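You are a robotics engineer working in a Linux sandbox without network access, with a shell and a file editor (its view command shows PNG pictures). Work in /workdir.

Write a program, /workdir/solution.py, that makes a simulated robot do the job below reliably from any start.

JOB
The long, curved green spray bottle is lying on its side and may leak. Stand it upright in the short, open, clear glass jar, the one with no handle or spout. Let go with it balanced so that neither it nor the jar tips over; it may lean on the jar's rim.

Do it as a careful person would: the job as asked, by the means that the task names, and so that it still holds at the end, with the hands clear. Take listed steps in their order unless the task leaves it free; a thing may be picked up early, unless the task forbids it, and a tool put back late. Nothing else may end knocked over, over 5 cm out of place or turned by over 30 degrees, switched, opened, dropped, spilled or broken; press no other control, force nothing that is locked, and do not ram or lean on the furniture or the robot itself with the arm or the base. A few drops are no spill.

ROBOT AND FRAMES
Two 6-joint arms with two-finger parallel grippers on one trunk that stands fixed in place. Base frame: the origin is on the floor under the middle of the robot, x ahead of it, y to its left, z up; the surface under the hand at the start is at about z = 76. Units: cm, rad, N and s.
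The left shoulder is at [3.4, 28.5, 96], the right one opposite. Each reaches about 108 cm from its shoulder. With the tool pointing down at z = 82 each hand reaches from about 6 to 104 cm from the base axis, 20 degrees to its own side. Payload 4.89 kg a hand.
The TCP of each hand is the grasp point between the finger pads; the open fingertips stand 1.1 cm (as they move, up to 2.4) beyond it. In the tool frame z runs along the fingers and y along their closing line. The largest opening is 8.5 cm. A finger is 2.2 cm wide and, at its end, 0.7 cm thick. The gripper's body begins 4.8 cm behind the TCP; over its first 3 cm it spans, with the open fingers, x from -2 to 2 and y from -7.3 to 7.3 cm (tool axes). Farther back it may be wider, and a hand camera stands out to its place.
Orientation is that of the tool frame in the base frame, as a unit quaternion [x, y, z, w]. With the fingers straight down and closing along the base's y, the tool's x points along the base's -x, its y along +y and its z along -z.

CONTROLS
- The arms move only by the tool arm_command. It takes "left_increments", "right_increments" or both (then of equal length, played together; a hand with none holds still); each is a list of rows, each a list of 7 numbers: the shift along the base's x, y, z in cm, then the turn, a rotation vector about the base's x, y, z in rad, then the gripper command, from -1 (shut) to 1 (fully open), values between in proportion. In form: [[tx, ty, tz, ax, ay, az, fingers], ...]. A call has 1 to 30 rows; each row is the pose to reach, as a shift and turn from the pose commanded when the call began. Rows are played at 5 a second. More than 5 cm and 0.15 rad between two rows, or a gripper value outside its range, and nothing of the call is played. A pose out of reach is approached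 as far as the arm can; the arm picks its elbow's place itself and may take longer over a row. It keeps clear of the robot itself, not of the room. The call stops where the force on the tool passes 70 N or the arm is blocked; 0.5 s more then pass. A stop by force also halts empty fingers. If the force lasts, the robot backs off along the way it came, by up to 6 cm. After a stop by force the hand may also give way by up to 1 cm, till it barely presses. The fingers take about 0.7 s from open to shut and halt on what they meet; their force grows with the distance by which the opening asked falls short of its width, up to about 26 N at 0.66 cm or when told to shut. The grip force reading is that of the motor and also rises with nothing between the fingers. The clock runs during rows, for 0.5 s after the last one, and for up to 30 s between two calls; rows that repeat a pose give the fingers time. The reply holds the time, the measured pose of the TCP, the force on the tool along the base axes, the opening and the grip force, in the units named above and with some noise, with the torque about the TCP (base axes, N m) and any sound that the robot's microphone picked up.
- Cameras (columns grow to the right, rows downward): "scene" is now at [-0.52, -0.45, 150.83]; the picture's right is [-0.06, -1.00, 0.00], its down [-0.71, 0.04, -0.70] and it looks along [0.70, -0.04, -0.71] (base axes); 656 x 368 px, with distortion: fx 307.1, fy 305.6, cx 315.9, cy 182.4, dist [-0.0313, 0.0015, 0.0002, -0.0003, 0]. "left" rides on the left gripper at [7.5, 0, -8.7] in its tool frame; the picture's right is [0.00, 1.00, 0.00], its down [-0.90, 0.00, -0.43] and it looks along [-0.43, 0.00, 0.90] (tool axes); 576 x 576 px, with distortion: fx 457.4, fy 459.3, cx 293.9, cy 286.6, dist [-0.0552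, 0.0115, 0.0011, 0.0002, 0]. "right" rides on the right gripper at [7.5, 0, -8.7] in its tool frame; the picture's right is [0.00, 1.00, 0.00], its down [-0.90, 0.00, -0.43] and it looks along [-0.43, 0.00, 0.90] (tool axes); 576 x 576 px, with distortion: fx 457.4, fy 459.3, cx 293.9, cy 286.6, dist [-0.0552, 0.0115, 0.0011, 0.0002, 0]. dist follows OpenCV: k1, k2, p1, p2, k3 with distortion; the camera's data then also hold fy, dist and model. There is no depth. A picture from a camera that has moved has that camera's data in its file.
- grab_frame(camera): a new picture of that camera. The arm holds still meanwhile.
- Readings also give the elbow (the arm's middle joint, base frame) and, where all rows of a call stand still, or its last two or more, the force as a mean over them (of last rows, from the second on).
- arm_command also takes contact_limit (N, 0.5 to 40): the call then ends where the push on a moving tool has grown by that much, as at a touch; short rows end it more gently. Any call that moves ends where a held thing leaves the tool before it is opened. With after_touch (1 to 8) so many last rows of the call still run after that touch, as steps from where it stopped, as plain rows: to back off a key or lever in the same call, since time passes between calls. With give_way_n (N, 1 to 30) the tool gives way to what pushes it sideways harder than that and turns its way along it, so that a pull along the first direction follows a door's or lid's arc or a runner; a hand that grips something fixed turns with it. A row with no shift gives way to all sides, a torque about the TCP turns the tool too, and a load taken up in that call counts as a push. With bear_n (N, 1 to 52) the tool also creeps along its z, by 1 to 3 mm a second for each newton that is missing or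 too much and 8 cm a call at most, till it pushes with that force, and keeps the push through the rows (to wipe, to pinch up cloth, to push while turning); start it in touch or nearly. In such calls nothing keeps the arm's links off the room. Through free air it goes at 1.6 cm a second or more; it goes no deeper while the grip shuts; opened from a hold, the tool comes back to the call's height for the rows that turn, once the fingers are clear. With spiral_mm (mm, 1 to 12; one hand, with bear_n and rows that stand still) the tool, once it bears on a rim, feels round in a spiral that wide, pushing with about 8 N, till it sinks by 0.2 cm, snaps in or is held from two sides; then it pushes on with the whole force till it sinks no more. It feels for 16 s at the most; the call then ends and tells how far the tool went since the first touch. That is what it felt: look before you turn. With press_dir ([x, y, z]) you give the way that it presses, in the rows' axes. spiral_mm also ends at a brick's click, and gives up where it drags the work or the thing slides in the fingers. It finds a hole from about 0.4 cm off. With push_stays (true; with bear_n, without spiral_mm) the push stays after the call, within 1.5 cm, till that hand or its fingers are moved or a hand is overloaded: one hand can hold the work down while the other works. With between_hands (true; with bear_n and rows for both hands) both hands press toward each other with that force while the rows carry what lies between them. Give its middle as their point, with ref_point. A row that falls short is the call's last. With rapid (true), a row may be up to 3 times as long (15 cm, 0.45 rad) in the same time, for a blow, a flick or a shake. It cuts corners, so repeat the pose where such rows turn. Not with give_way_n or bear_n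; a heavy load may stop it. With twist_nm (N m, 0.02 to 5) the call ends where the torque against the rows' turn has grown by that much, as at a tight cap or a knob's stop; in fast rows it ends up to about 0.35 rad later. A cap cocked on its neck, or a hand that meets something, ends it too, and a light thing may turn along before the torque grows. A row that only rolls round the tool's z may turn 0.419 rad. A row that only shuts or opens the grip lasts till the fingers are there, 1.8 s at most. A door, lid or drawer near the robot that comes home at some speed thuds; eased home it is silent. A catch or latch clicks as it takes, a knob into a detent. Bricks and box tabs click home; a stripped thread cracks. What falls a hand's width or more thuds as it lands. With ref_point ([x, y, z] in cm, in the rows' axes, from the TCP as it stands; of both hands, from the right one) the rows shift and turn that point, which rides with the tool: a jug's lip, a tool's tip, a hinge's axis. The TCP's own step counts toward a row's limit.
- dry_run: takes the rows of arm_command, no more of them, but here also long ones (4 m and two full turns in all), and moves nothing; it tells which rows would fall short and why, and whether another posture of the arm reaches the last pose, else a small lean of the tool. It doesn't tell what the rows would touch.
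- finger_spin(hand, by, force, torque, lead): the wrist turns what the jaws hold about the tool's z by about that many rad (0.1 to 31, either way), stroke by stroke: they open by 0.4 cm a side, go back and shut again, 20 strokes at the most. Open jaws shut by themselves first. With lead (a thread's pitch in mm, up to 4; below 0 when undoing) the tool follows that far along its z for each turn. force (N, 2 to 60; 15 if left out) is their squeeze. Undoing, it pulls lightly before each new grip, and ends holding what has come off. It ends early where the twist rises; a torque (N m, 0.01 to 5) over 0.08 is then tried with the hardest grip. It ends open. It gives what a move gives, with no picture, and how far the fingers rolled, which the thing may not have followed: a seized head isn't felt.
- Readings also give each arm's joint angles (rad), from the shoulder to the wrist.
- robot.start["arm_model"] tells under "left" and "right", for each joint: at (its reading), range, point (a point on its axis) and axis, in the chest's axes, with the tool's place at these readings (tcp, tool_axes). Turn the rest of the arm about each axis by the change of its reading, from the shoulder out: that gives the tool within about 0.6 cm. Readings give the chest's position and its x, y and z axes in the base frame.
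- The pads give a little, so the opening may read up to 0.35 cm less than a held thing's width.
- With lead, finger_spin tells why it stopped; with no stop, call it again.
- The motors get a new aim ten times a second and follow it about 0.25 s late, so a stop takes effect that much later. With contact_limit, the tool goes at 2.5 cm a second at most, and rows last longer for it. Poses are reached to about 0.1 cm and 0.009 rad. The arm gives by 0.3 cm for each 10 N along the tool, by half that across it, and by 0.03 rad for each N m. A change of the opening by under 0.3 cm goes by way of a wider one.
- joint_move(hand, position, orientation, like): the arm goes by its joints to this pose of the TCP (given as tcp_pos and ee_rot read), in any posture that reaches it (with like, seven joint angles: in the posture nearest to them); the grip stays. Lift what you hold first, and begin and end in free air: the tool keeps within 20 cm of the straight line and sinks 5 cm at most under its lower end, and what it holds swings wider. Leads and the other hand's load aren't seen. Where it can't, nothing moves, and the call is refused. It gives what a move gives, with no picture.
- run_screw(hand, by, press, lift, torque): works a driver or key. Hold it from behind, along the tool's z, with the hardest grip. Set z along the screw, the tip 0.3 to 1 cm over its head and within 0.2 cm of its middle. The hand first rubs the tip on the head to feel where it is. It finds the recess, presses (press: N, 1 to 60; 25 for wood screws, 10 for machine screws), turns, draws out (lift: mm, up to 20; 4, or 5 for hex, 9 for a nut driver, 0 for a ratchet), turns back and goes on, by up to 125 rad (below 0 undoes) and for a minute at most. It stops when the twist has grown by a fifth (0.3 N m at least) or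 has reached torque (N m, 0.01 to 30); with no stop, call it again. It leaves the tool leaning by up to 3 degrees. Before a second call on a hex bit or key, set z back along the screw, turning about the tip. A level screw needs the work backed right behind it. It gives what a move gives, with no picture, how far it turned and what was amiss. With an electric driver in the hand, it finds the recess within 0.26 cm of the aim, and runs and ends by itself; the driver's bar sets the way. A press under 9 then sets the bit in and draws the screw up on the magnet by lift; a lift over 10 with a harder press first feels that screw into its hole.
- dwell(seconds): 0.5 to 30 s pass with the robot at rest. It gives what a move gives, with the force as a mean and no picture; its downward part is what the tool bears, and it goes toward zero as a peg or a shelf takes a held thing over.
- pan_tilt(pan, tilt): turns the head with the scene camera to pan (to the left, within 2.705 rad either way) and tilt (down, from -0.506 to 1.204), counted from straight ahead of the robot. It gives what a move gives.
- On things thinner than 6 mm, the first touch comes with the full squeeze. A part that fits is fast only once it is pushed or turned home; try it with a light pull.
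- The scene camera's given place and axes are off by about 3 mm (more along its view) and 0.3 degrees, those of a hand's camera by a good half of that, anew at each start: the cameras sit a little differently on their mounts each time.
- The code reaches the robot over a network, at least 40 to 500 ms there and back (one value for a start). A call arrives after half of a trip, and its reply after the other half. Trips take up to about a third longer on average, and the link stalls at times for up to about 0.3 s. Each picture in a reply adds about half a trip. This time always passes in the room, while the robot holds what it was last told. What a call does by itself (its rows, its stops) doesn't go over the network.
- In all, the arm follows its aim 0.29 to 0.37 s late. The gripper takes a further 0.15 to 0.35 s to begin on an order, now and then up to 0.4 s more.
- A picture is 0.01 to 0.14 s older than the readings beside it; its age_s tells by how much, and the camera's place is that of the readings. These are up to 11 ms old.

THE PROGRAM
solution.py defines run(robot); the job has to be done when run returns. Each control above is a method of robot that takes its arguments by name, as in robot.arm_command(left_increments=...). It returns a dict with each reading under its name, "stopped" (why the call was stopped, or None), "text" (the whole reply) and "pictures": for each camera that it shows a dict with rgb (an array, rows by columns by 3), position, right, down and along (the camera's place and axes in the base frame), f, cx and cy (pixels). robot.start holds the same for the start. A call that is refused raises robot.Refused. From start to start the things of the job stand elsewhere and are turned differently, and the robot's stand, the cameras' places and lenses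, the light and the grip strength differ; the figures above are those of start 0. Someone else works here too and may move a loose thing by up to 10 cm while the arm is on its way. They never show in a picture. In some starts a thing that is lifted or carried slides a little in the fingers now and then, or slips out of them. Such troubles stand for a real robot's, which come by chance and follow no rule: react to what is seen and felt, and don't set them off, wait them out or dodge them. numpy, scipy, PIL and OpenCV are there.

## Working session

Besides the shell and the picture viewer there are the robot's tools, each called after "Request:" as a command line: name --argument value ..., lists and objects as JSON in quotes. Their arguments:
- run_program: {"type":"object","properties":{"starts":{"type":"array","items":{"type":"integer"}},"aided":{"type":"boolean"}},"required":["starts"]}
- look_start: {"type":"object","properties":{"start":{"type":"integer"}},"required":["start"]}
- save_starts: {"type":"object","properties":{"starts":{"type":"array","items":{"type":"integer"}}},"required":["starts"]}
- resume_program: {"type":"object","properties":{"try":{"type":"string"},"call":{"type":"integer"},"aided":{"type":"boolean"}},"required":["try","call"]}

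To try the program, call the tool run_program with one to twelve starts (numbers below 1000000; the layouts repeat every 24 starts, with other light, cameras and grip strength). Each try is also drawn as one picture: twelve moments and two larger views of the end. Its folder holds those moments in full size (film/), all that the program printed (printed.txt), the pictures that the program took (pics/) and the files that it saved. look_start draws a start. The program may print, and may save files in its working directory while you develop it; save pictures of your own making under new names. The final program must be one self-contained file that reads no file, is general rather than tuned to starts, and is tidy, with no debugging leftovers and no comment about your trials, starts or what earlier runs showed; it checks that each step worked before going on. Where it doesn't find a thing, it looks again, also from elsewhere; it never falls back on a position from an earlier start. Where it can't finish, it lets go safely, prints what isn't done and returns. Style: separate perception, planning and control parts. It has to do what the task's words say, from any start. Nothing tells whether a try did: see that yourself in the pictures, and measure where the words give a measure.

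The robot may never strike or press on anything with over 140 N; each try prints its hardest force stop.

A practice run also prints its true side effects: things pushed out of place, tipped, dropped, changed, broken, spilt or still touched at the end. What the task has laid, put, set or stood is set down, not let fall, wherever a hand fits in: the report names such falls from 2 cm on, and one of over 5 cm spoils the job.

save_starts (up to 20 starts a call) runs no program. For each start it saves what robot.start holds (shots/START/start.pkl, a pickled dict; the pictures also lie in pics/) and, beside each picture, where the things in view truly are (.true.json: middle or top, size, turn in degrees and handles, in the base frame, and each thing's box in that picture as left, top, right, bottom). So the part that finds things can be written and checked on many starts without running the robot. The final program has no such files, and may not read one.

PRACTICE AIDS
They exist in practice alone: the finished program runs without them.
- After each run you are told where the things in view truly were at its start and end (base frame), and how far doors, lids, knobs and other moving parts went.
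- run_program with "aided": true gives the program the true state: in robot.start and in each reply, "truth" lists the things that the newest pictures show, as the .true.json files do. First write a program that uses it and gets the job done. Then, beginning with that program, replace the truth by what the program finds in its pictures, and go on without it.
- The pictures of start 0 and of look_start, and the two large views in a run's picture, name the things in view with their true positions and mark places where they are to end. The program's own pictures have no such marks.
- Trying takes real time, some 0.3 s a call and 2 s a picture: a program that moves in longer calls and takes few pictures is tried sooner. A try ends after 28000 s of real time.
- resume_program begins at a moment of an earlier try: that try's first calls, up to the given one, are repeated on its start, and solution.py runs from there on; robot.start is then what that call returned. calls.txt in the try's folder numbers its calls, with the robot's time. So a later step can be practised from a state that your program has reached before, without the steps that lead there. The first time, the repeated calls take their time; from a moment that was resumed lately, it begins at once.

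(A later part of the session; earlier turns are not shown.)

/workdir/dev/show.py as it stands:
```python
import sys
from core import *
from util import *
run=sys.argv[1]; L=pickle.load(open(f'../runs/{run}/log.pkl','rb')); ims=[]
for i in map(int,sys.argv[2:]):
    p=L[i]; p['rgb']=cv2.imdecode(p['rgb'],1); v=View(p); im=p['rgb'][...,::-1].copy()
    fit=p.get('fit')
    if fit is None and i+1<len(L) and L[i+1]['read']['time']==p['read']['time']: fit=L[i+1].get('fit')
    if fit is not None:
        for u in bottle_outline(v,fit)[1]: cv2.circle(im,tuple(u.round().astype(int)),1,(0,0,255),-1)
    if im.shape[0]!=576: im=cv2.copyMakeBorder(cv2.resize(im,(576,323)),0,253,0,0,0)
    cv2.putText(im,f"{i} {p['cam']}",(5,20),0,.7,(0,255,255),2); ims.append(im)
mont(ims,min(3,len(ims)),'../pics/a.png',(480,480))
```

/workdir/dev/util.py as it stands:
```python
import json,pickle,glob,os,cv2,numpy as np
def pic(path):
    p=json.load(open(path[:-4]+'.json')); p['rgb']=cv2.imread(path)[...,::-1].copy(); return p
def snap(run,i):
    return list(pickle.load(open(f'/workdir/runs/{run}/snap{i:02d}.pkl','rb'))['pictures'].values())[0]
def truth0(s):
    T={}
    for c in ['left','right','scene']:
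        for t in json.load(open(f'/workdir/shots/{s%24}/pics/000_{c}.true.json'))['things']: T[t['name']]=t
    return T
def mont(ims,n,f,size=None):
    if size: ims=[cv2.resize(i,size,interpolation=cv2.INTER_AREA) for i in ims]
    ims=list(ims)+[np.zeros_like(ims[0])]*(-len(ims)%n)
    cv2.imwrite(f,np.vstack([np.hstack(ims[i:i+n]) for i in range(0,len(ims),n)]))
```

```bash
cd /workdir && cat runs/007_start0/trace.txt | cut -c1-260; ls runs/007_start0; cat dev/fake.py | head -50
```

```text
2.5 arm_c l 8 [76.97, 17.26, 115.33] F [0.3, -0.1, -0.1] T [-0.01, 0.0, 0.0] w 8.5 
  pic0 left [ 67.9   20.   122.07] ('spray', [61.4, 5.6, 77.8], 175.0, 3) ('glass', [105.4, -9.2, 81.6], -90.0, 0)
5.5 arm_c r 8 [76.9, -16.53, 115.53] F [-0.5, -0.4, 0.6] T [0.02, 0.0, -0.01] w 8.5 
  pic1 right [ 68.03 -20.16 121.97] ('spray', [61.4, 5.6, 77.8], 175.0, 3) ('glass', [105.4, -9.2, 81.6], -90.0, 0)
    find_rings [105.44  -9.28] 0.34 [96.64 21.92] 0.15
11.6 arm_c l 21 [42.02, 55.99, 117.96] F [0.5, 0.3, 0.0] T [-0.01, 0.0, -0.01] w 8.5 
14.6 arm_c r 10 [92.32, -21.43, 112.22] F [0.1, 0.5, -0.5] T [-0.05, 0.02, -0.01] w 8.5 
  pic2 right [ 84.45 -23.35 120.43] ('spray', [61.4, 5.6, 77.8], 175.0, 3) ('glass', [105.4, -9.2, 81.6], -90.0, 0)
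17.4 arm_c r 6 [91.57, -12.01, 111.83] F [0.2, 1.0, -0.7] T [-0.01, 0.0, 0.0] w 8.5 
  pic3 right [ 84.35  -9.59 120.37] ('spray', [61.4, 5.6, 77.8], 175.0, 3) ('glass', [105.4, -9.2, 81.6], -90.0, 0)
    find_rings [105.44  -9.28] 0.43 [105.14   2.32] 0.12
24.7 arm_c r 28 [42.05, -56.06, 117.81] F [-0.1, 0.3, -0.4] T [0.01, 0.02, 0.02] w 8.5 
26.0 pan_t r 0 [42.06, -56.05, 117.8] F [-0.3, -0.2, -0.4] T [0.01, 0.02, 0.01] w 8.5 
  pic4 scene [ -0.77  -0.01 150.39] ('spray', [61.4, 5.6, 77.8], 175.0, 3) ('glass', [105.4, -9.2, 81.6], -90.0, 0)
    find_lying_bottle c [61.52  5.71 77.81] z [ 1.   -0.08 -0.05] foot [44.95  6.55 78.6 ] sup [0.83] ERR [0.12 0.11 0.01]
    plan_grasp right [62.96  6.69 78.88] tilt 28
33.8 arm_c r 30 [62.92, 6.71, 104.9] F [0.6, -0.6, -1.0] T [-0.02, -0.02, 0.02] w 8.5 
  pic5 right [ 60.94   6.85 116.23] ('spray', [61.4, 5.6, 77.8], 175.0, 3) ('glass', [105.4, -9.2, 81.6], -90.0, 0)
    plan_grasp right [62.85  6.41 78.87] tilt 28
36.5 arm_c r 6 [62.91, 6.41, 88.06] F [0.1, -0.7, 0.2] T [-0.04, 0.01, 0.03] w 8.5 
  pic6 right [61.    6.68 99.44] ('spray', [61.4, 5.6, 77.8], 175.0, 3) ('glass', [105.4, -9.2, 81.6], -90.0, 0)
    plan_grasp right [62.89  6.42 78.87] tilt 28
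38.7 arm_c r 2 [62.9, 6.43, 83.85] F [-0.8, -0.2, 0.4] T [0.03, -0.01, -0.01] w 8.5 
41.7 arm_c r 10 [62.8, 6.37, 78.7] F [-0.7, -1.0, 0.4] T [0.0, 0.01, 0.0] w 8.5 
  pic7 right [60.9   6.59 90.08] ('spray', [61.4, 5.6, 77.8], 175.0, 3) ('glass', [105.4, -9.2, 81.6], -90.0, 0)
    plan_grasp right [63.07  6.39 78.88] tilt 28
46.2 arm_c r 9 [62.9, 6.38, 78.72] F [-0.1, 0.0, -0.1] T [0.0, 0.01, 0.04] w 3.08 
  pic8 right [61.01  6.62 90.08] ('spray', [61.4, 5.7, 77.8], 173.0, 3) ('glass', [105.4, -9.2, 81.6], -90.0, 0)
49.4 arm_c r 9 [62.79, 6.41, 91.95] F [0.7, -0.5, -1.3] T [0.03, -0.1, -0.03] w 3.05 
50.9 dwell r 0 [62.78, 6.41, 91.95] F [0.8, -0.3, -0.9] T [0.0, -0.09, 0.02] w 3.05 
  pic9 right [ 60.87   6.67 103.3 ] ('spray', [61.2, 5.7, 91.0], 173.0, 3) ('glass', [105.4, -9.2, 81.6], -90.0, 0)
53.9 arm_c r 7 [62.88, 6.4, 98.87] F [0.5, 0.4, -1.0] T [-0.02, -0.05, 0.02] w 3.05 
56.5 arm_c r 8 [70.58, -13.84, 99.08] F [-0.3, 0.1, -2.6] T [0.0, -0.05, 0.01] w 3.05 
60.3 arm_c r 14 [70.61, -14.07, 109.05] F [-0.9, 0.3, -2.2] T [0.0, -0.01, 0.0] w 3.05 
  pic10 right [ 59.4  -13.14 106.73] ('spray', [71.5, -14.7, 107.5], 84.0, 90) ('glass', [105.4, -9.2, 81.6], -90.0, 0)
67.8 arm_c l 29 [87.78, 6.36, 116.08] F [0.4, 0.3, 0.5] T [0.0, 0.01, -0.03] w 8.5 
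  pic11 left [ 81.46  14.89 120.63] ('spray', [71.5, -14.7, 107.5], 84.0, 90) ('glass', [105.4, -9.2, 81.6], -90.0, 0)
    find_rings [105.34  -9.08] 0.50 [100.54   4.72] 0.22
72.2 arm_c l 14 [76.84, 4.35, 119.42] F [-0.8, 1.2, 0.1] T [-0.02, 0.0, 0.04] w 8.5 
  pic12 left [ 81.48  14.79 120.63] ('spray', [71.5, -14.7, 107.5], 84.0, 90) ('glass', [105.4, -9.2, 81.6], -90.0, 0)
  pic13 right [ 59.4  -13.14 106.73] ('spray', [71.5, -14.7, 107.5], 84.0, 90) ('glass', [105.4, -9.2, 81.6], -90.0, 0)
    find_held_bottle c [ 71.44 -14.81 107.36] z [-0.01 -0.18  0.98] foot [ 71.58 -12.31  90.94] sup [0.82 0.75] ERR [-0.06 -0.11 -0.14] pinch [ 1.61 -0.02 17.36] tilt 28.5
77.2 arm_c l 14 [87.71, 6.42, 115.85] F [0.4, -0.4, 0.4] T [0.02, -0.03, -0.03] w 8.5 
  pic14 left [ 81.25  14.91 120.32] ('spray', [71.5, -14.7, 107.5], 84.0, 90) ('glass', [105.4, -9.2, 81.6], -90.0, 0)
81.0 arm_c r 12 [104.4, -10.26, 109.31] F [0.2, 0.3, -1.5] T [-0.02, 0.0, 0.0] w 3.05 
  pic15 left [ 81.27  14.94 120.33] ('spray', [105.4, -10.9, 107.8], 83.0, 90) ('glass', [105.4, -9.2, 81.6], -90.0, 0)
  pic16 right [ 93.21  -9.41 106.93] ('spray', [105.4, -10.9, 107.8], 83.0, 90) ('glass', [105.4, -9.2, 81.6], -90.0, 0)
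    find_held_bottle c [105.47 -11.05 107.74] z [-0.01 -0.17  0.99] foot [105.65  -8.83  91.28] sup [0.81 0.73] ERR [ 0.07 -0.15 -0.06] pinch [ 1.59  0.24 17.25] tilt 28.5
    find_rings [105.24  -8.98] 0.42 [100.44   4.72] 0.21
83.4 arm_c r 1 [104.13, -10.24, 109.4] F [-0.4, 0.9, -0.8] T [-0.02, 0.02, 0.03] w 3.05 
  pic17 left [ 81.26  14.93 120.33] ('spray', [105.1, -10.9, 107.8], 83.0, 90) ('glass', [105.4, -9.2, 81.6], -90.0, 0)
  pic18 right [ 92.92  -9.52 106.97] ('spray', [105.1, -10.9, 107.8], 83.0, 90) ('glass', [105.4, -9.2, 81.6], -90.0, 0)
    find_held_bottle c [105.16 -11.04 107.79] z [-0.01 -0.16  0.99] foot [105.32  -8.98  91.31] sup [0.81 0.74] ERR [ 0.06 -0.14 -0.01] pinch [ 1.61  0.2  17.3 ] tilt 28.6
    find_rings [105.24  -8.98] 0.41 [100.44   4.72] 0.21
87.1 arm_c r 7 [104.03, -10.14, 106.45] F [-0.6, -0.7, -0.9] T [-0.02, -0.01, 0.02] w 3.05 
90.7 arm_c r 13 [104.07, -10.22, 103.94] F [-0.2, -1.1, -1.6] T [-0.02, 0.01, 0.01] w 3.05 
94.9 arm_c r 16 [104.12, -10.17, 96.04] F [-0.4, -0.6, 0.0] T [-0.06, -0.01, -0.02] w 3.05 
99.3 arm_c r 23 [104.01, -10.22, 94.56] F [0.1, 0.4, 1.2] T [-0.02, -0.06, 0.02] w 3.05 stopped in row 18 (right hand): the force on the tool changed by as much as was asked; the commanded pose now lies on the row's line, as far along as the tool got
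  pic19 left [ 81.26  14.92 120.34] ('spray', [105.0, -10.9, 93.0], 82.0, 91) ('glass', [105.4, -9.2, 81.6], -90.0, 0)
  pic20 right [92.85 -9.5  92.13] ('spray', [105.0, -10.9, 93.0], 82.0, 91) ('glass', [105.4, -9.2, 81.6], -90.0, 0)
    find_held_bottle c [105.   -11.05  92.93] z [-0.02 -0.16  0.99] foot [105.25  -9.01  76.45] sup [0.7  0.65] ERR [ 0.   -0.15 -0.07] pinch [ 1.62  0.23 17.31] tilt 28.9
105.2 arm_c r 15 [104.02, -10.23, 94.56] F [-0.2, -0.2, -0.2] T [-0.01, -0.03, -0.01] w 8.55 
  pic21 left [ 81.26  14.92 120.34] ('spray', [105.4, -9.2, 92.9], 101.0, 90) ('glass', [105.4, -9.2, 81.6], -90.0, 0)
  pic22 right [92.85 -9.51 92.14] ('spray', [105.4, -9.2, 92.9], 101.0, 90) ('glass', [105.4, -9.2, 81.6], -90.0, 0)
108.9 arm_c r 9 [96.96, -10.95, 98.21] F [0.5, 1.1, -0.9] T [0.0, 0.02, -0.02] w 8.55 
111.4 arm_c r 7 [82.63, -12.28, 109.52] F [0.2, 0.2, 0.5] T [0.02, -0.05, 0.0] w 8.55 
113.2 dwell r 0 [82.6, -12.26, 109.52] F [-0.3, -0.5, 0.5] T [-0.02, 0.0, 0.03] w 8.55 
  pic23 left [ 81.26  14.91 120.34] ('spray', [105.4, -9.2, 92.9], 101.0, 90) ('glass', [105.4, -9.2, 81.6], -90.0, 0)
  pic24 right [ 71.38 -11.55 107.13] ('spray', [105.4, -9.2, 92.9], 101.0, 90) ('glass', [105.4, -9.2, 81.6], -90.0, 0)
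calls.txt
film
film.png
log.pkl
pics
printed.txt
solution.py
trace.txt
import pickle,sys,time
exec(open('../solution.py').read())
from util import *
class Fake:
    def __init__(s,n):
        s.start=pickle.load(open(f'../shots/{n}/start.pkl','rb')); s.start['truth']=list(truth0(n).values()); s.r=dict(s.start); s.m={h:ArmModel(s.start,h) for h in HANDS}
    def arm_command(s,**k):
        for h in HANDS:
            if h+'_increments' in k:
                T=pose(Rotation.from_quat(s.r[h+'_ee_rot']).as_matrix(),s.r[h+'_tcp_pos']); r=k[h+'_increments'][-1]
                T=pose(turn(r[3:6])@T[:3,:3],T[:3,3]+r[:3]); q=s.m[h].solve(T); 
                s.r=dict(s.r); s.r[h+'_ee_rot']=Rotation.from_matrix(T[:3,:3]).as_quat(); s.r[h+'_tcp_pos']=T[:3,3]; s.r['time']+=.2*len(k[h+'_increments'])+.7
                if q is not None:
                    j=np.zeros(7); j[s.m[h].used]=q; s.r[h+'_joint angles']=j
                    print('  ',h,len(k[h+'_increments']),T[:3,3].round(1),q.round(2),np.abs(s.m[h].tool_pose(q)-T).max().round(3))
        return s.r
    def grab_frame(s,camera): return s.start
t=time.time(); run(Fake(int(sys.argv[1]))); print(time.time()-t)
```

View /workdir/start0/pics/000_scene.png

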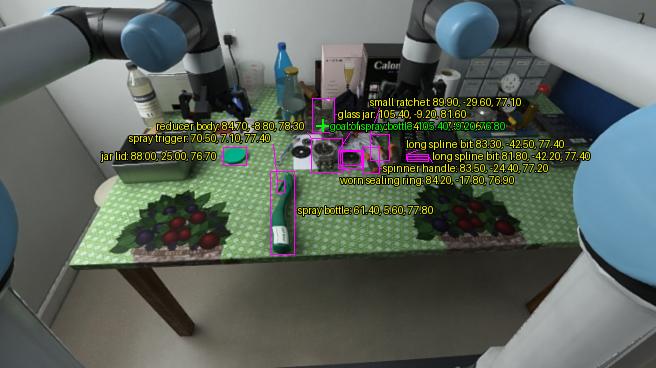

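View /workdir/runs/007_start0/film.png

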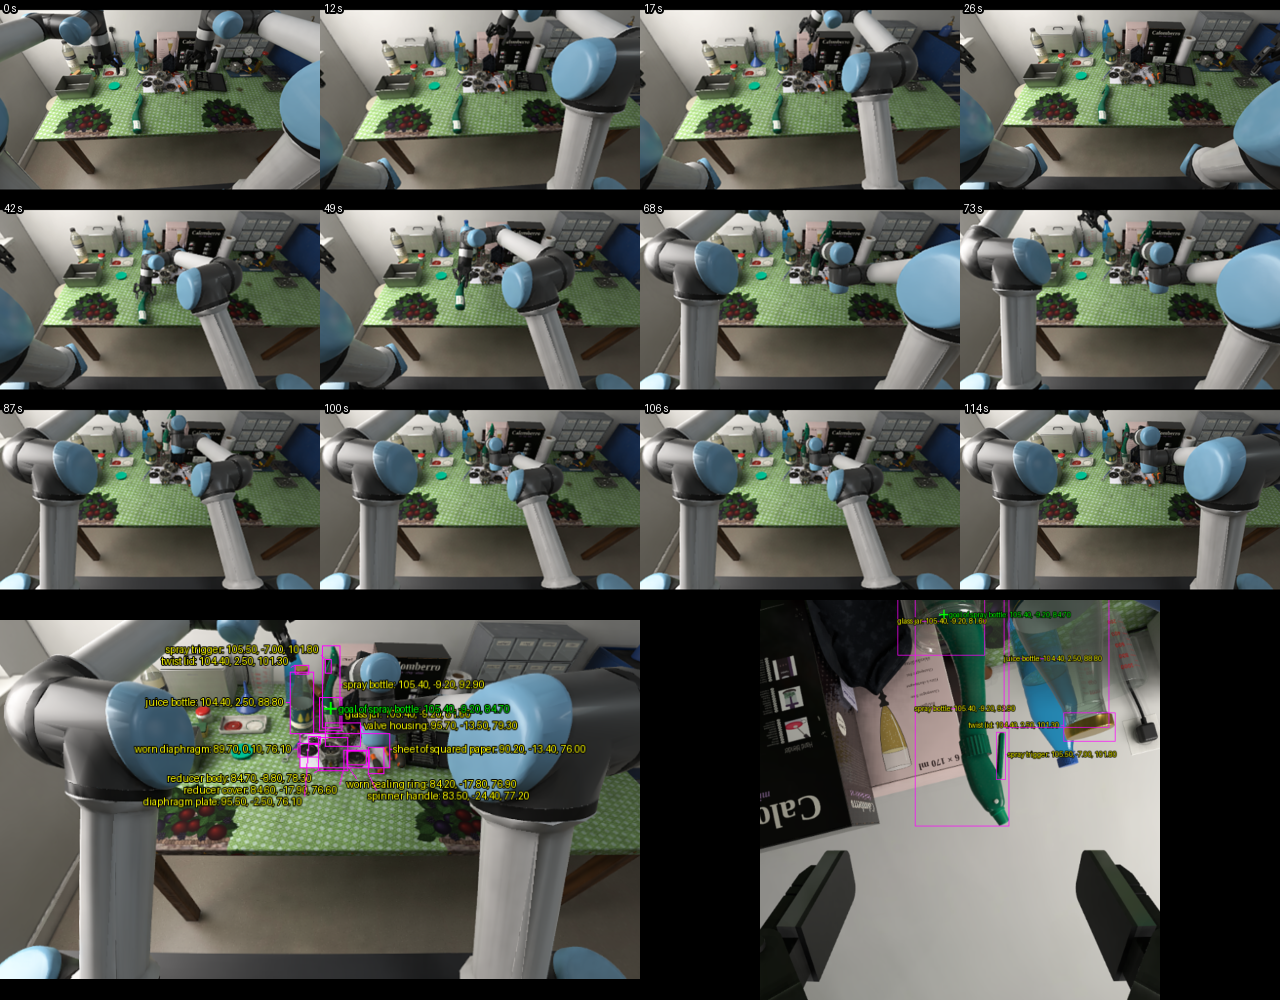

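```bash
cd /workdir/dev && python3 show.py 007_start0 7 10 15 16 21 23 && cat t11.py && cat ../runs/007_start0/printed.txt
```

```text
from core import *
from util import *
st=pickle.load(open('../shots/0/start.pkl','rb')); M={h:ArmModel(st,h) for h in HANDS}
h=np.arange(.5,11,.5);P=apply(inv(PLUMB),spine(h));print(P[:,0].round(2))
for s in range(24):
    T=truth0(s); b=lying_pose(np.array(T['spray bottle']['centre']),rad(T['spray bottle']['yaw']+180),True); jar=np.r_[T['glass jar']['centre'][:2],87.3]; o=''
    for h in HANDS:
        g=plan_grasp(M,[h],b,jar)
        o+=f' | {h} '+(f'tilt {np.degrees(np.arcsin(-g.hold[2,2])):.0f} head {np.degrees(plan_heading(M[h],g.hold,jar)):.0f} rise {highest_above(M[h],g.tool,26)[2,3]-g.tool[2,3]:.0f}' if g else 'none')
    print(s,o)
stands True [np.float32(0.70486665), np.float32(0.88673663)] [ -0.05  -0.55 -10.95] [ 0.01 -0.02  1.  ]
```

View /workdir/pics/a.png

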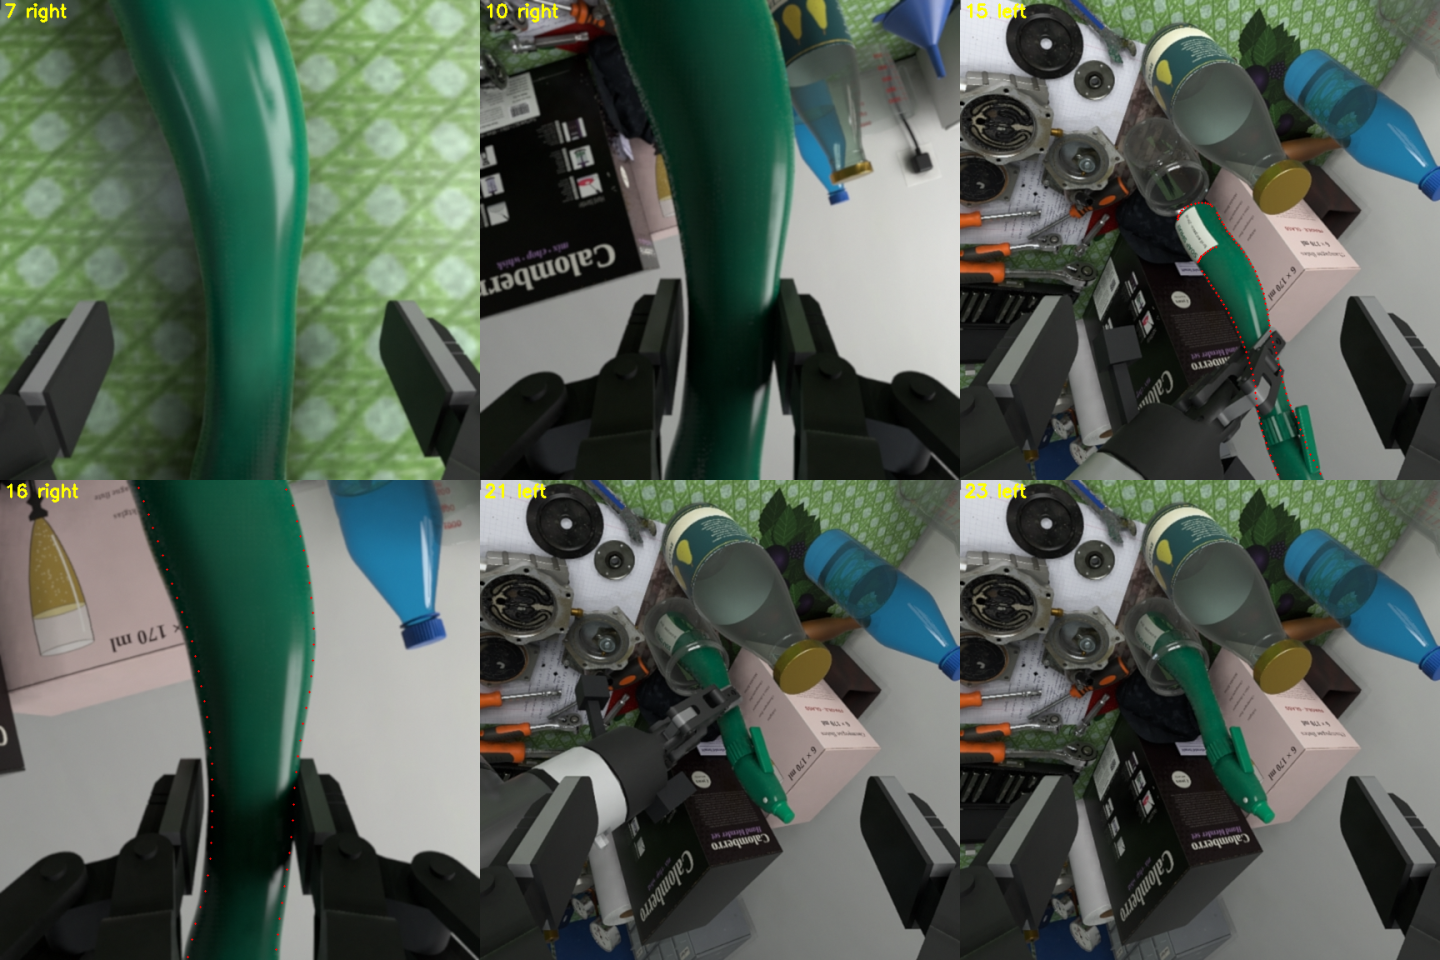

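```bash
cd /workdir/dev && python3 t11.py && python3 -c "
from util import *
for s in range(24):
    T=truth0(s); b=T['spray bottle']; j=T['glass jar']; print(s,b['centre'],b['yaw'],b.get('tilt'),j['centre'], T.get('juice bottle',{}).get('centre'))
"
```

```text
[-0.11 -0.16 -0.22 -0.27 -0.27 -0.27 -0.27 -0.27 -0.2  -0.14 -0.07 -0.01
  0.05  0.1   0.16  0.21  0.23  0.25  0.27  0.29  0.27]
0  | left none | right tilt 28 head 6 rise 26
1  | left tilt 28 head -9 rise 26 | right tilt 28 head 9 rise 26
2  | left tilt 28 head -9 rise 26 | right tilt 28 head 6 rise 26
3  | left tilt 28 head -9 rise 26 | right tilt 28 head 9 rise 26
4  | left tilt 28 head -9 rise 26 | right tilt 28 head 6 rise 26
5  | left tilt 28 head -15 rise 26 | right tilt 28 head 6 rise 26
6  | left tilt 28 head -9 rise 26 | right tilt 28 head 6 rise 26
7  | left tilt 28 head -9 rise 26 | right tilt 28 head 6 rise 26
8  | left tilt 28 head -9 rise 26 | right tilt 28 head 9 rise 26
9  | left tilt 28 head -9 rise 26 | right tilt 22 head 6 rise 14
10  | left tilt 28 head -9 rise 26 | right tilt 28 head 9 rise 26
11  | left tilt 28 head -9 rise 26 | right tilt 28 head 9 rise 26
12  | left tilt 28 head -12 rise 26 | right tilt 28 head 6 rise 26
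13  | left tilt 28 head -9 rise 26 | right tilt 27 head 9 rise 26
14  | left tilt 28 head -9 rise 26 | right tilt 28 head 9 rise 26
15  | left tilt 28 head -6 rise 26 | right tilt 28 head 9 rise 26
16  | left tilt 28 head -9 rise 26 | right tilt 28 head 9 rise 26
17  | left tilt 28 head -9 rise 26 | right tilt 28 head 6 rise 26
18  | left tilt 28 head -9 rise 26 | right tilt 28 head 9 rise 26
19  | left tilt 28 head -9 rise 26 | right tilt 28 head 6 rise 26
20  | left tilt 28 head -9 rise 26 | right tilt 28 head 6 rise 26
21  | left tilt 28 head -9 rise 26 | right tilt 28 head 9 rise 20
22  | left tilt 28 head -9 rise 26 | right tilt 28 head 9 rise 26
23  | left tilt 28 head -9 rise 26 | right tilt 28 head 9 rise 26
0 [61.4, 5.6, 77.8] 175.0 3 [105.4, -9.2, 81.6] None
1 [52.2, 16.2, 77.8] -22.0 3 [100.4, 0.8, 81.6] None
2 [46.6, 10.2, 77.8] 179.0 3 [97.2, -7.9, 81.7] None
3 [44.4, -16.2, 77.8] -80.0 3 [95.4, -4.2, 81.6] None
4 [39.7, -15.1, 77.8] -79.0 3 [95.4, -9.2, 81.6] None
5 [40.8, 13.4, 77.8] 28.0 3 [91.8, -19.5, 81.6] None
6 [54.8, -9.1, 77.8] 68.0 3 [100.4, -4.2, 81.6] None
7 [57.7, -8.5, 77.8] 108.0 3 [100.4, -4.2, 81.6] None
8 [43.0, 19.8, 77.8] 91.0 3 [95.4, -4.2, 81.6] None
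9 [64.1, 19.5, 77.8] -68.0 3 [100.4, -4.2, 81.6] None
10 [56.5, -4.5, 77.8] -81.0 3 [100.4, 0.8, 81.6] None
11 [52.4, 21.6, 77.8] 80.0 3 [95.4, -4.2, 81.6] None
12 [54.7, 8.7, 77.8] 122.0 3 [90.4, -14.2, 81.6] None
13 [49.7, 29.1, 77.8] 51.0 3 [100.4, 0.8, 81.6] None
14 [47.9, 7.1, 77.8] -59.0 3 [95.4, -4.2, 81.6] None
15 [56.4, -6.7, 77.8] -53.0 3 [100.5, 5.8, 81.6] None
16 [48.8, 14.6, 77.8] -101.0 3 [100.4, 0.8, 81.6] None
17 [54.5, 8.1, 77.8] 80.0 3 [95.4, -9.2, 81.6] None
18 [47.5, -18.4, 77.8] -77.0 3 [95.4, -4.2, 81.6] None
19 [52.0, -17.7, 77.8] -122.0 3 [100.4, -4.2, 81.6] None
20 [48.7, 0.9, 77.8] 120.0 3 [101.6, -3.9, 81.7] None
21 [50.3, 23.5, 77.8] -61.0 3 [100.4, 0.8, 81.6] None
22 [57.0, -13.5, 77.8] -94.0 3 [100.4, 0.8, 81.6] None
23 [48.7, 18.8, 77.8] 83.0 3 [95.4, -4.2, 81.6] None
```

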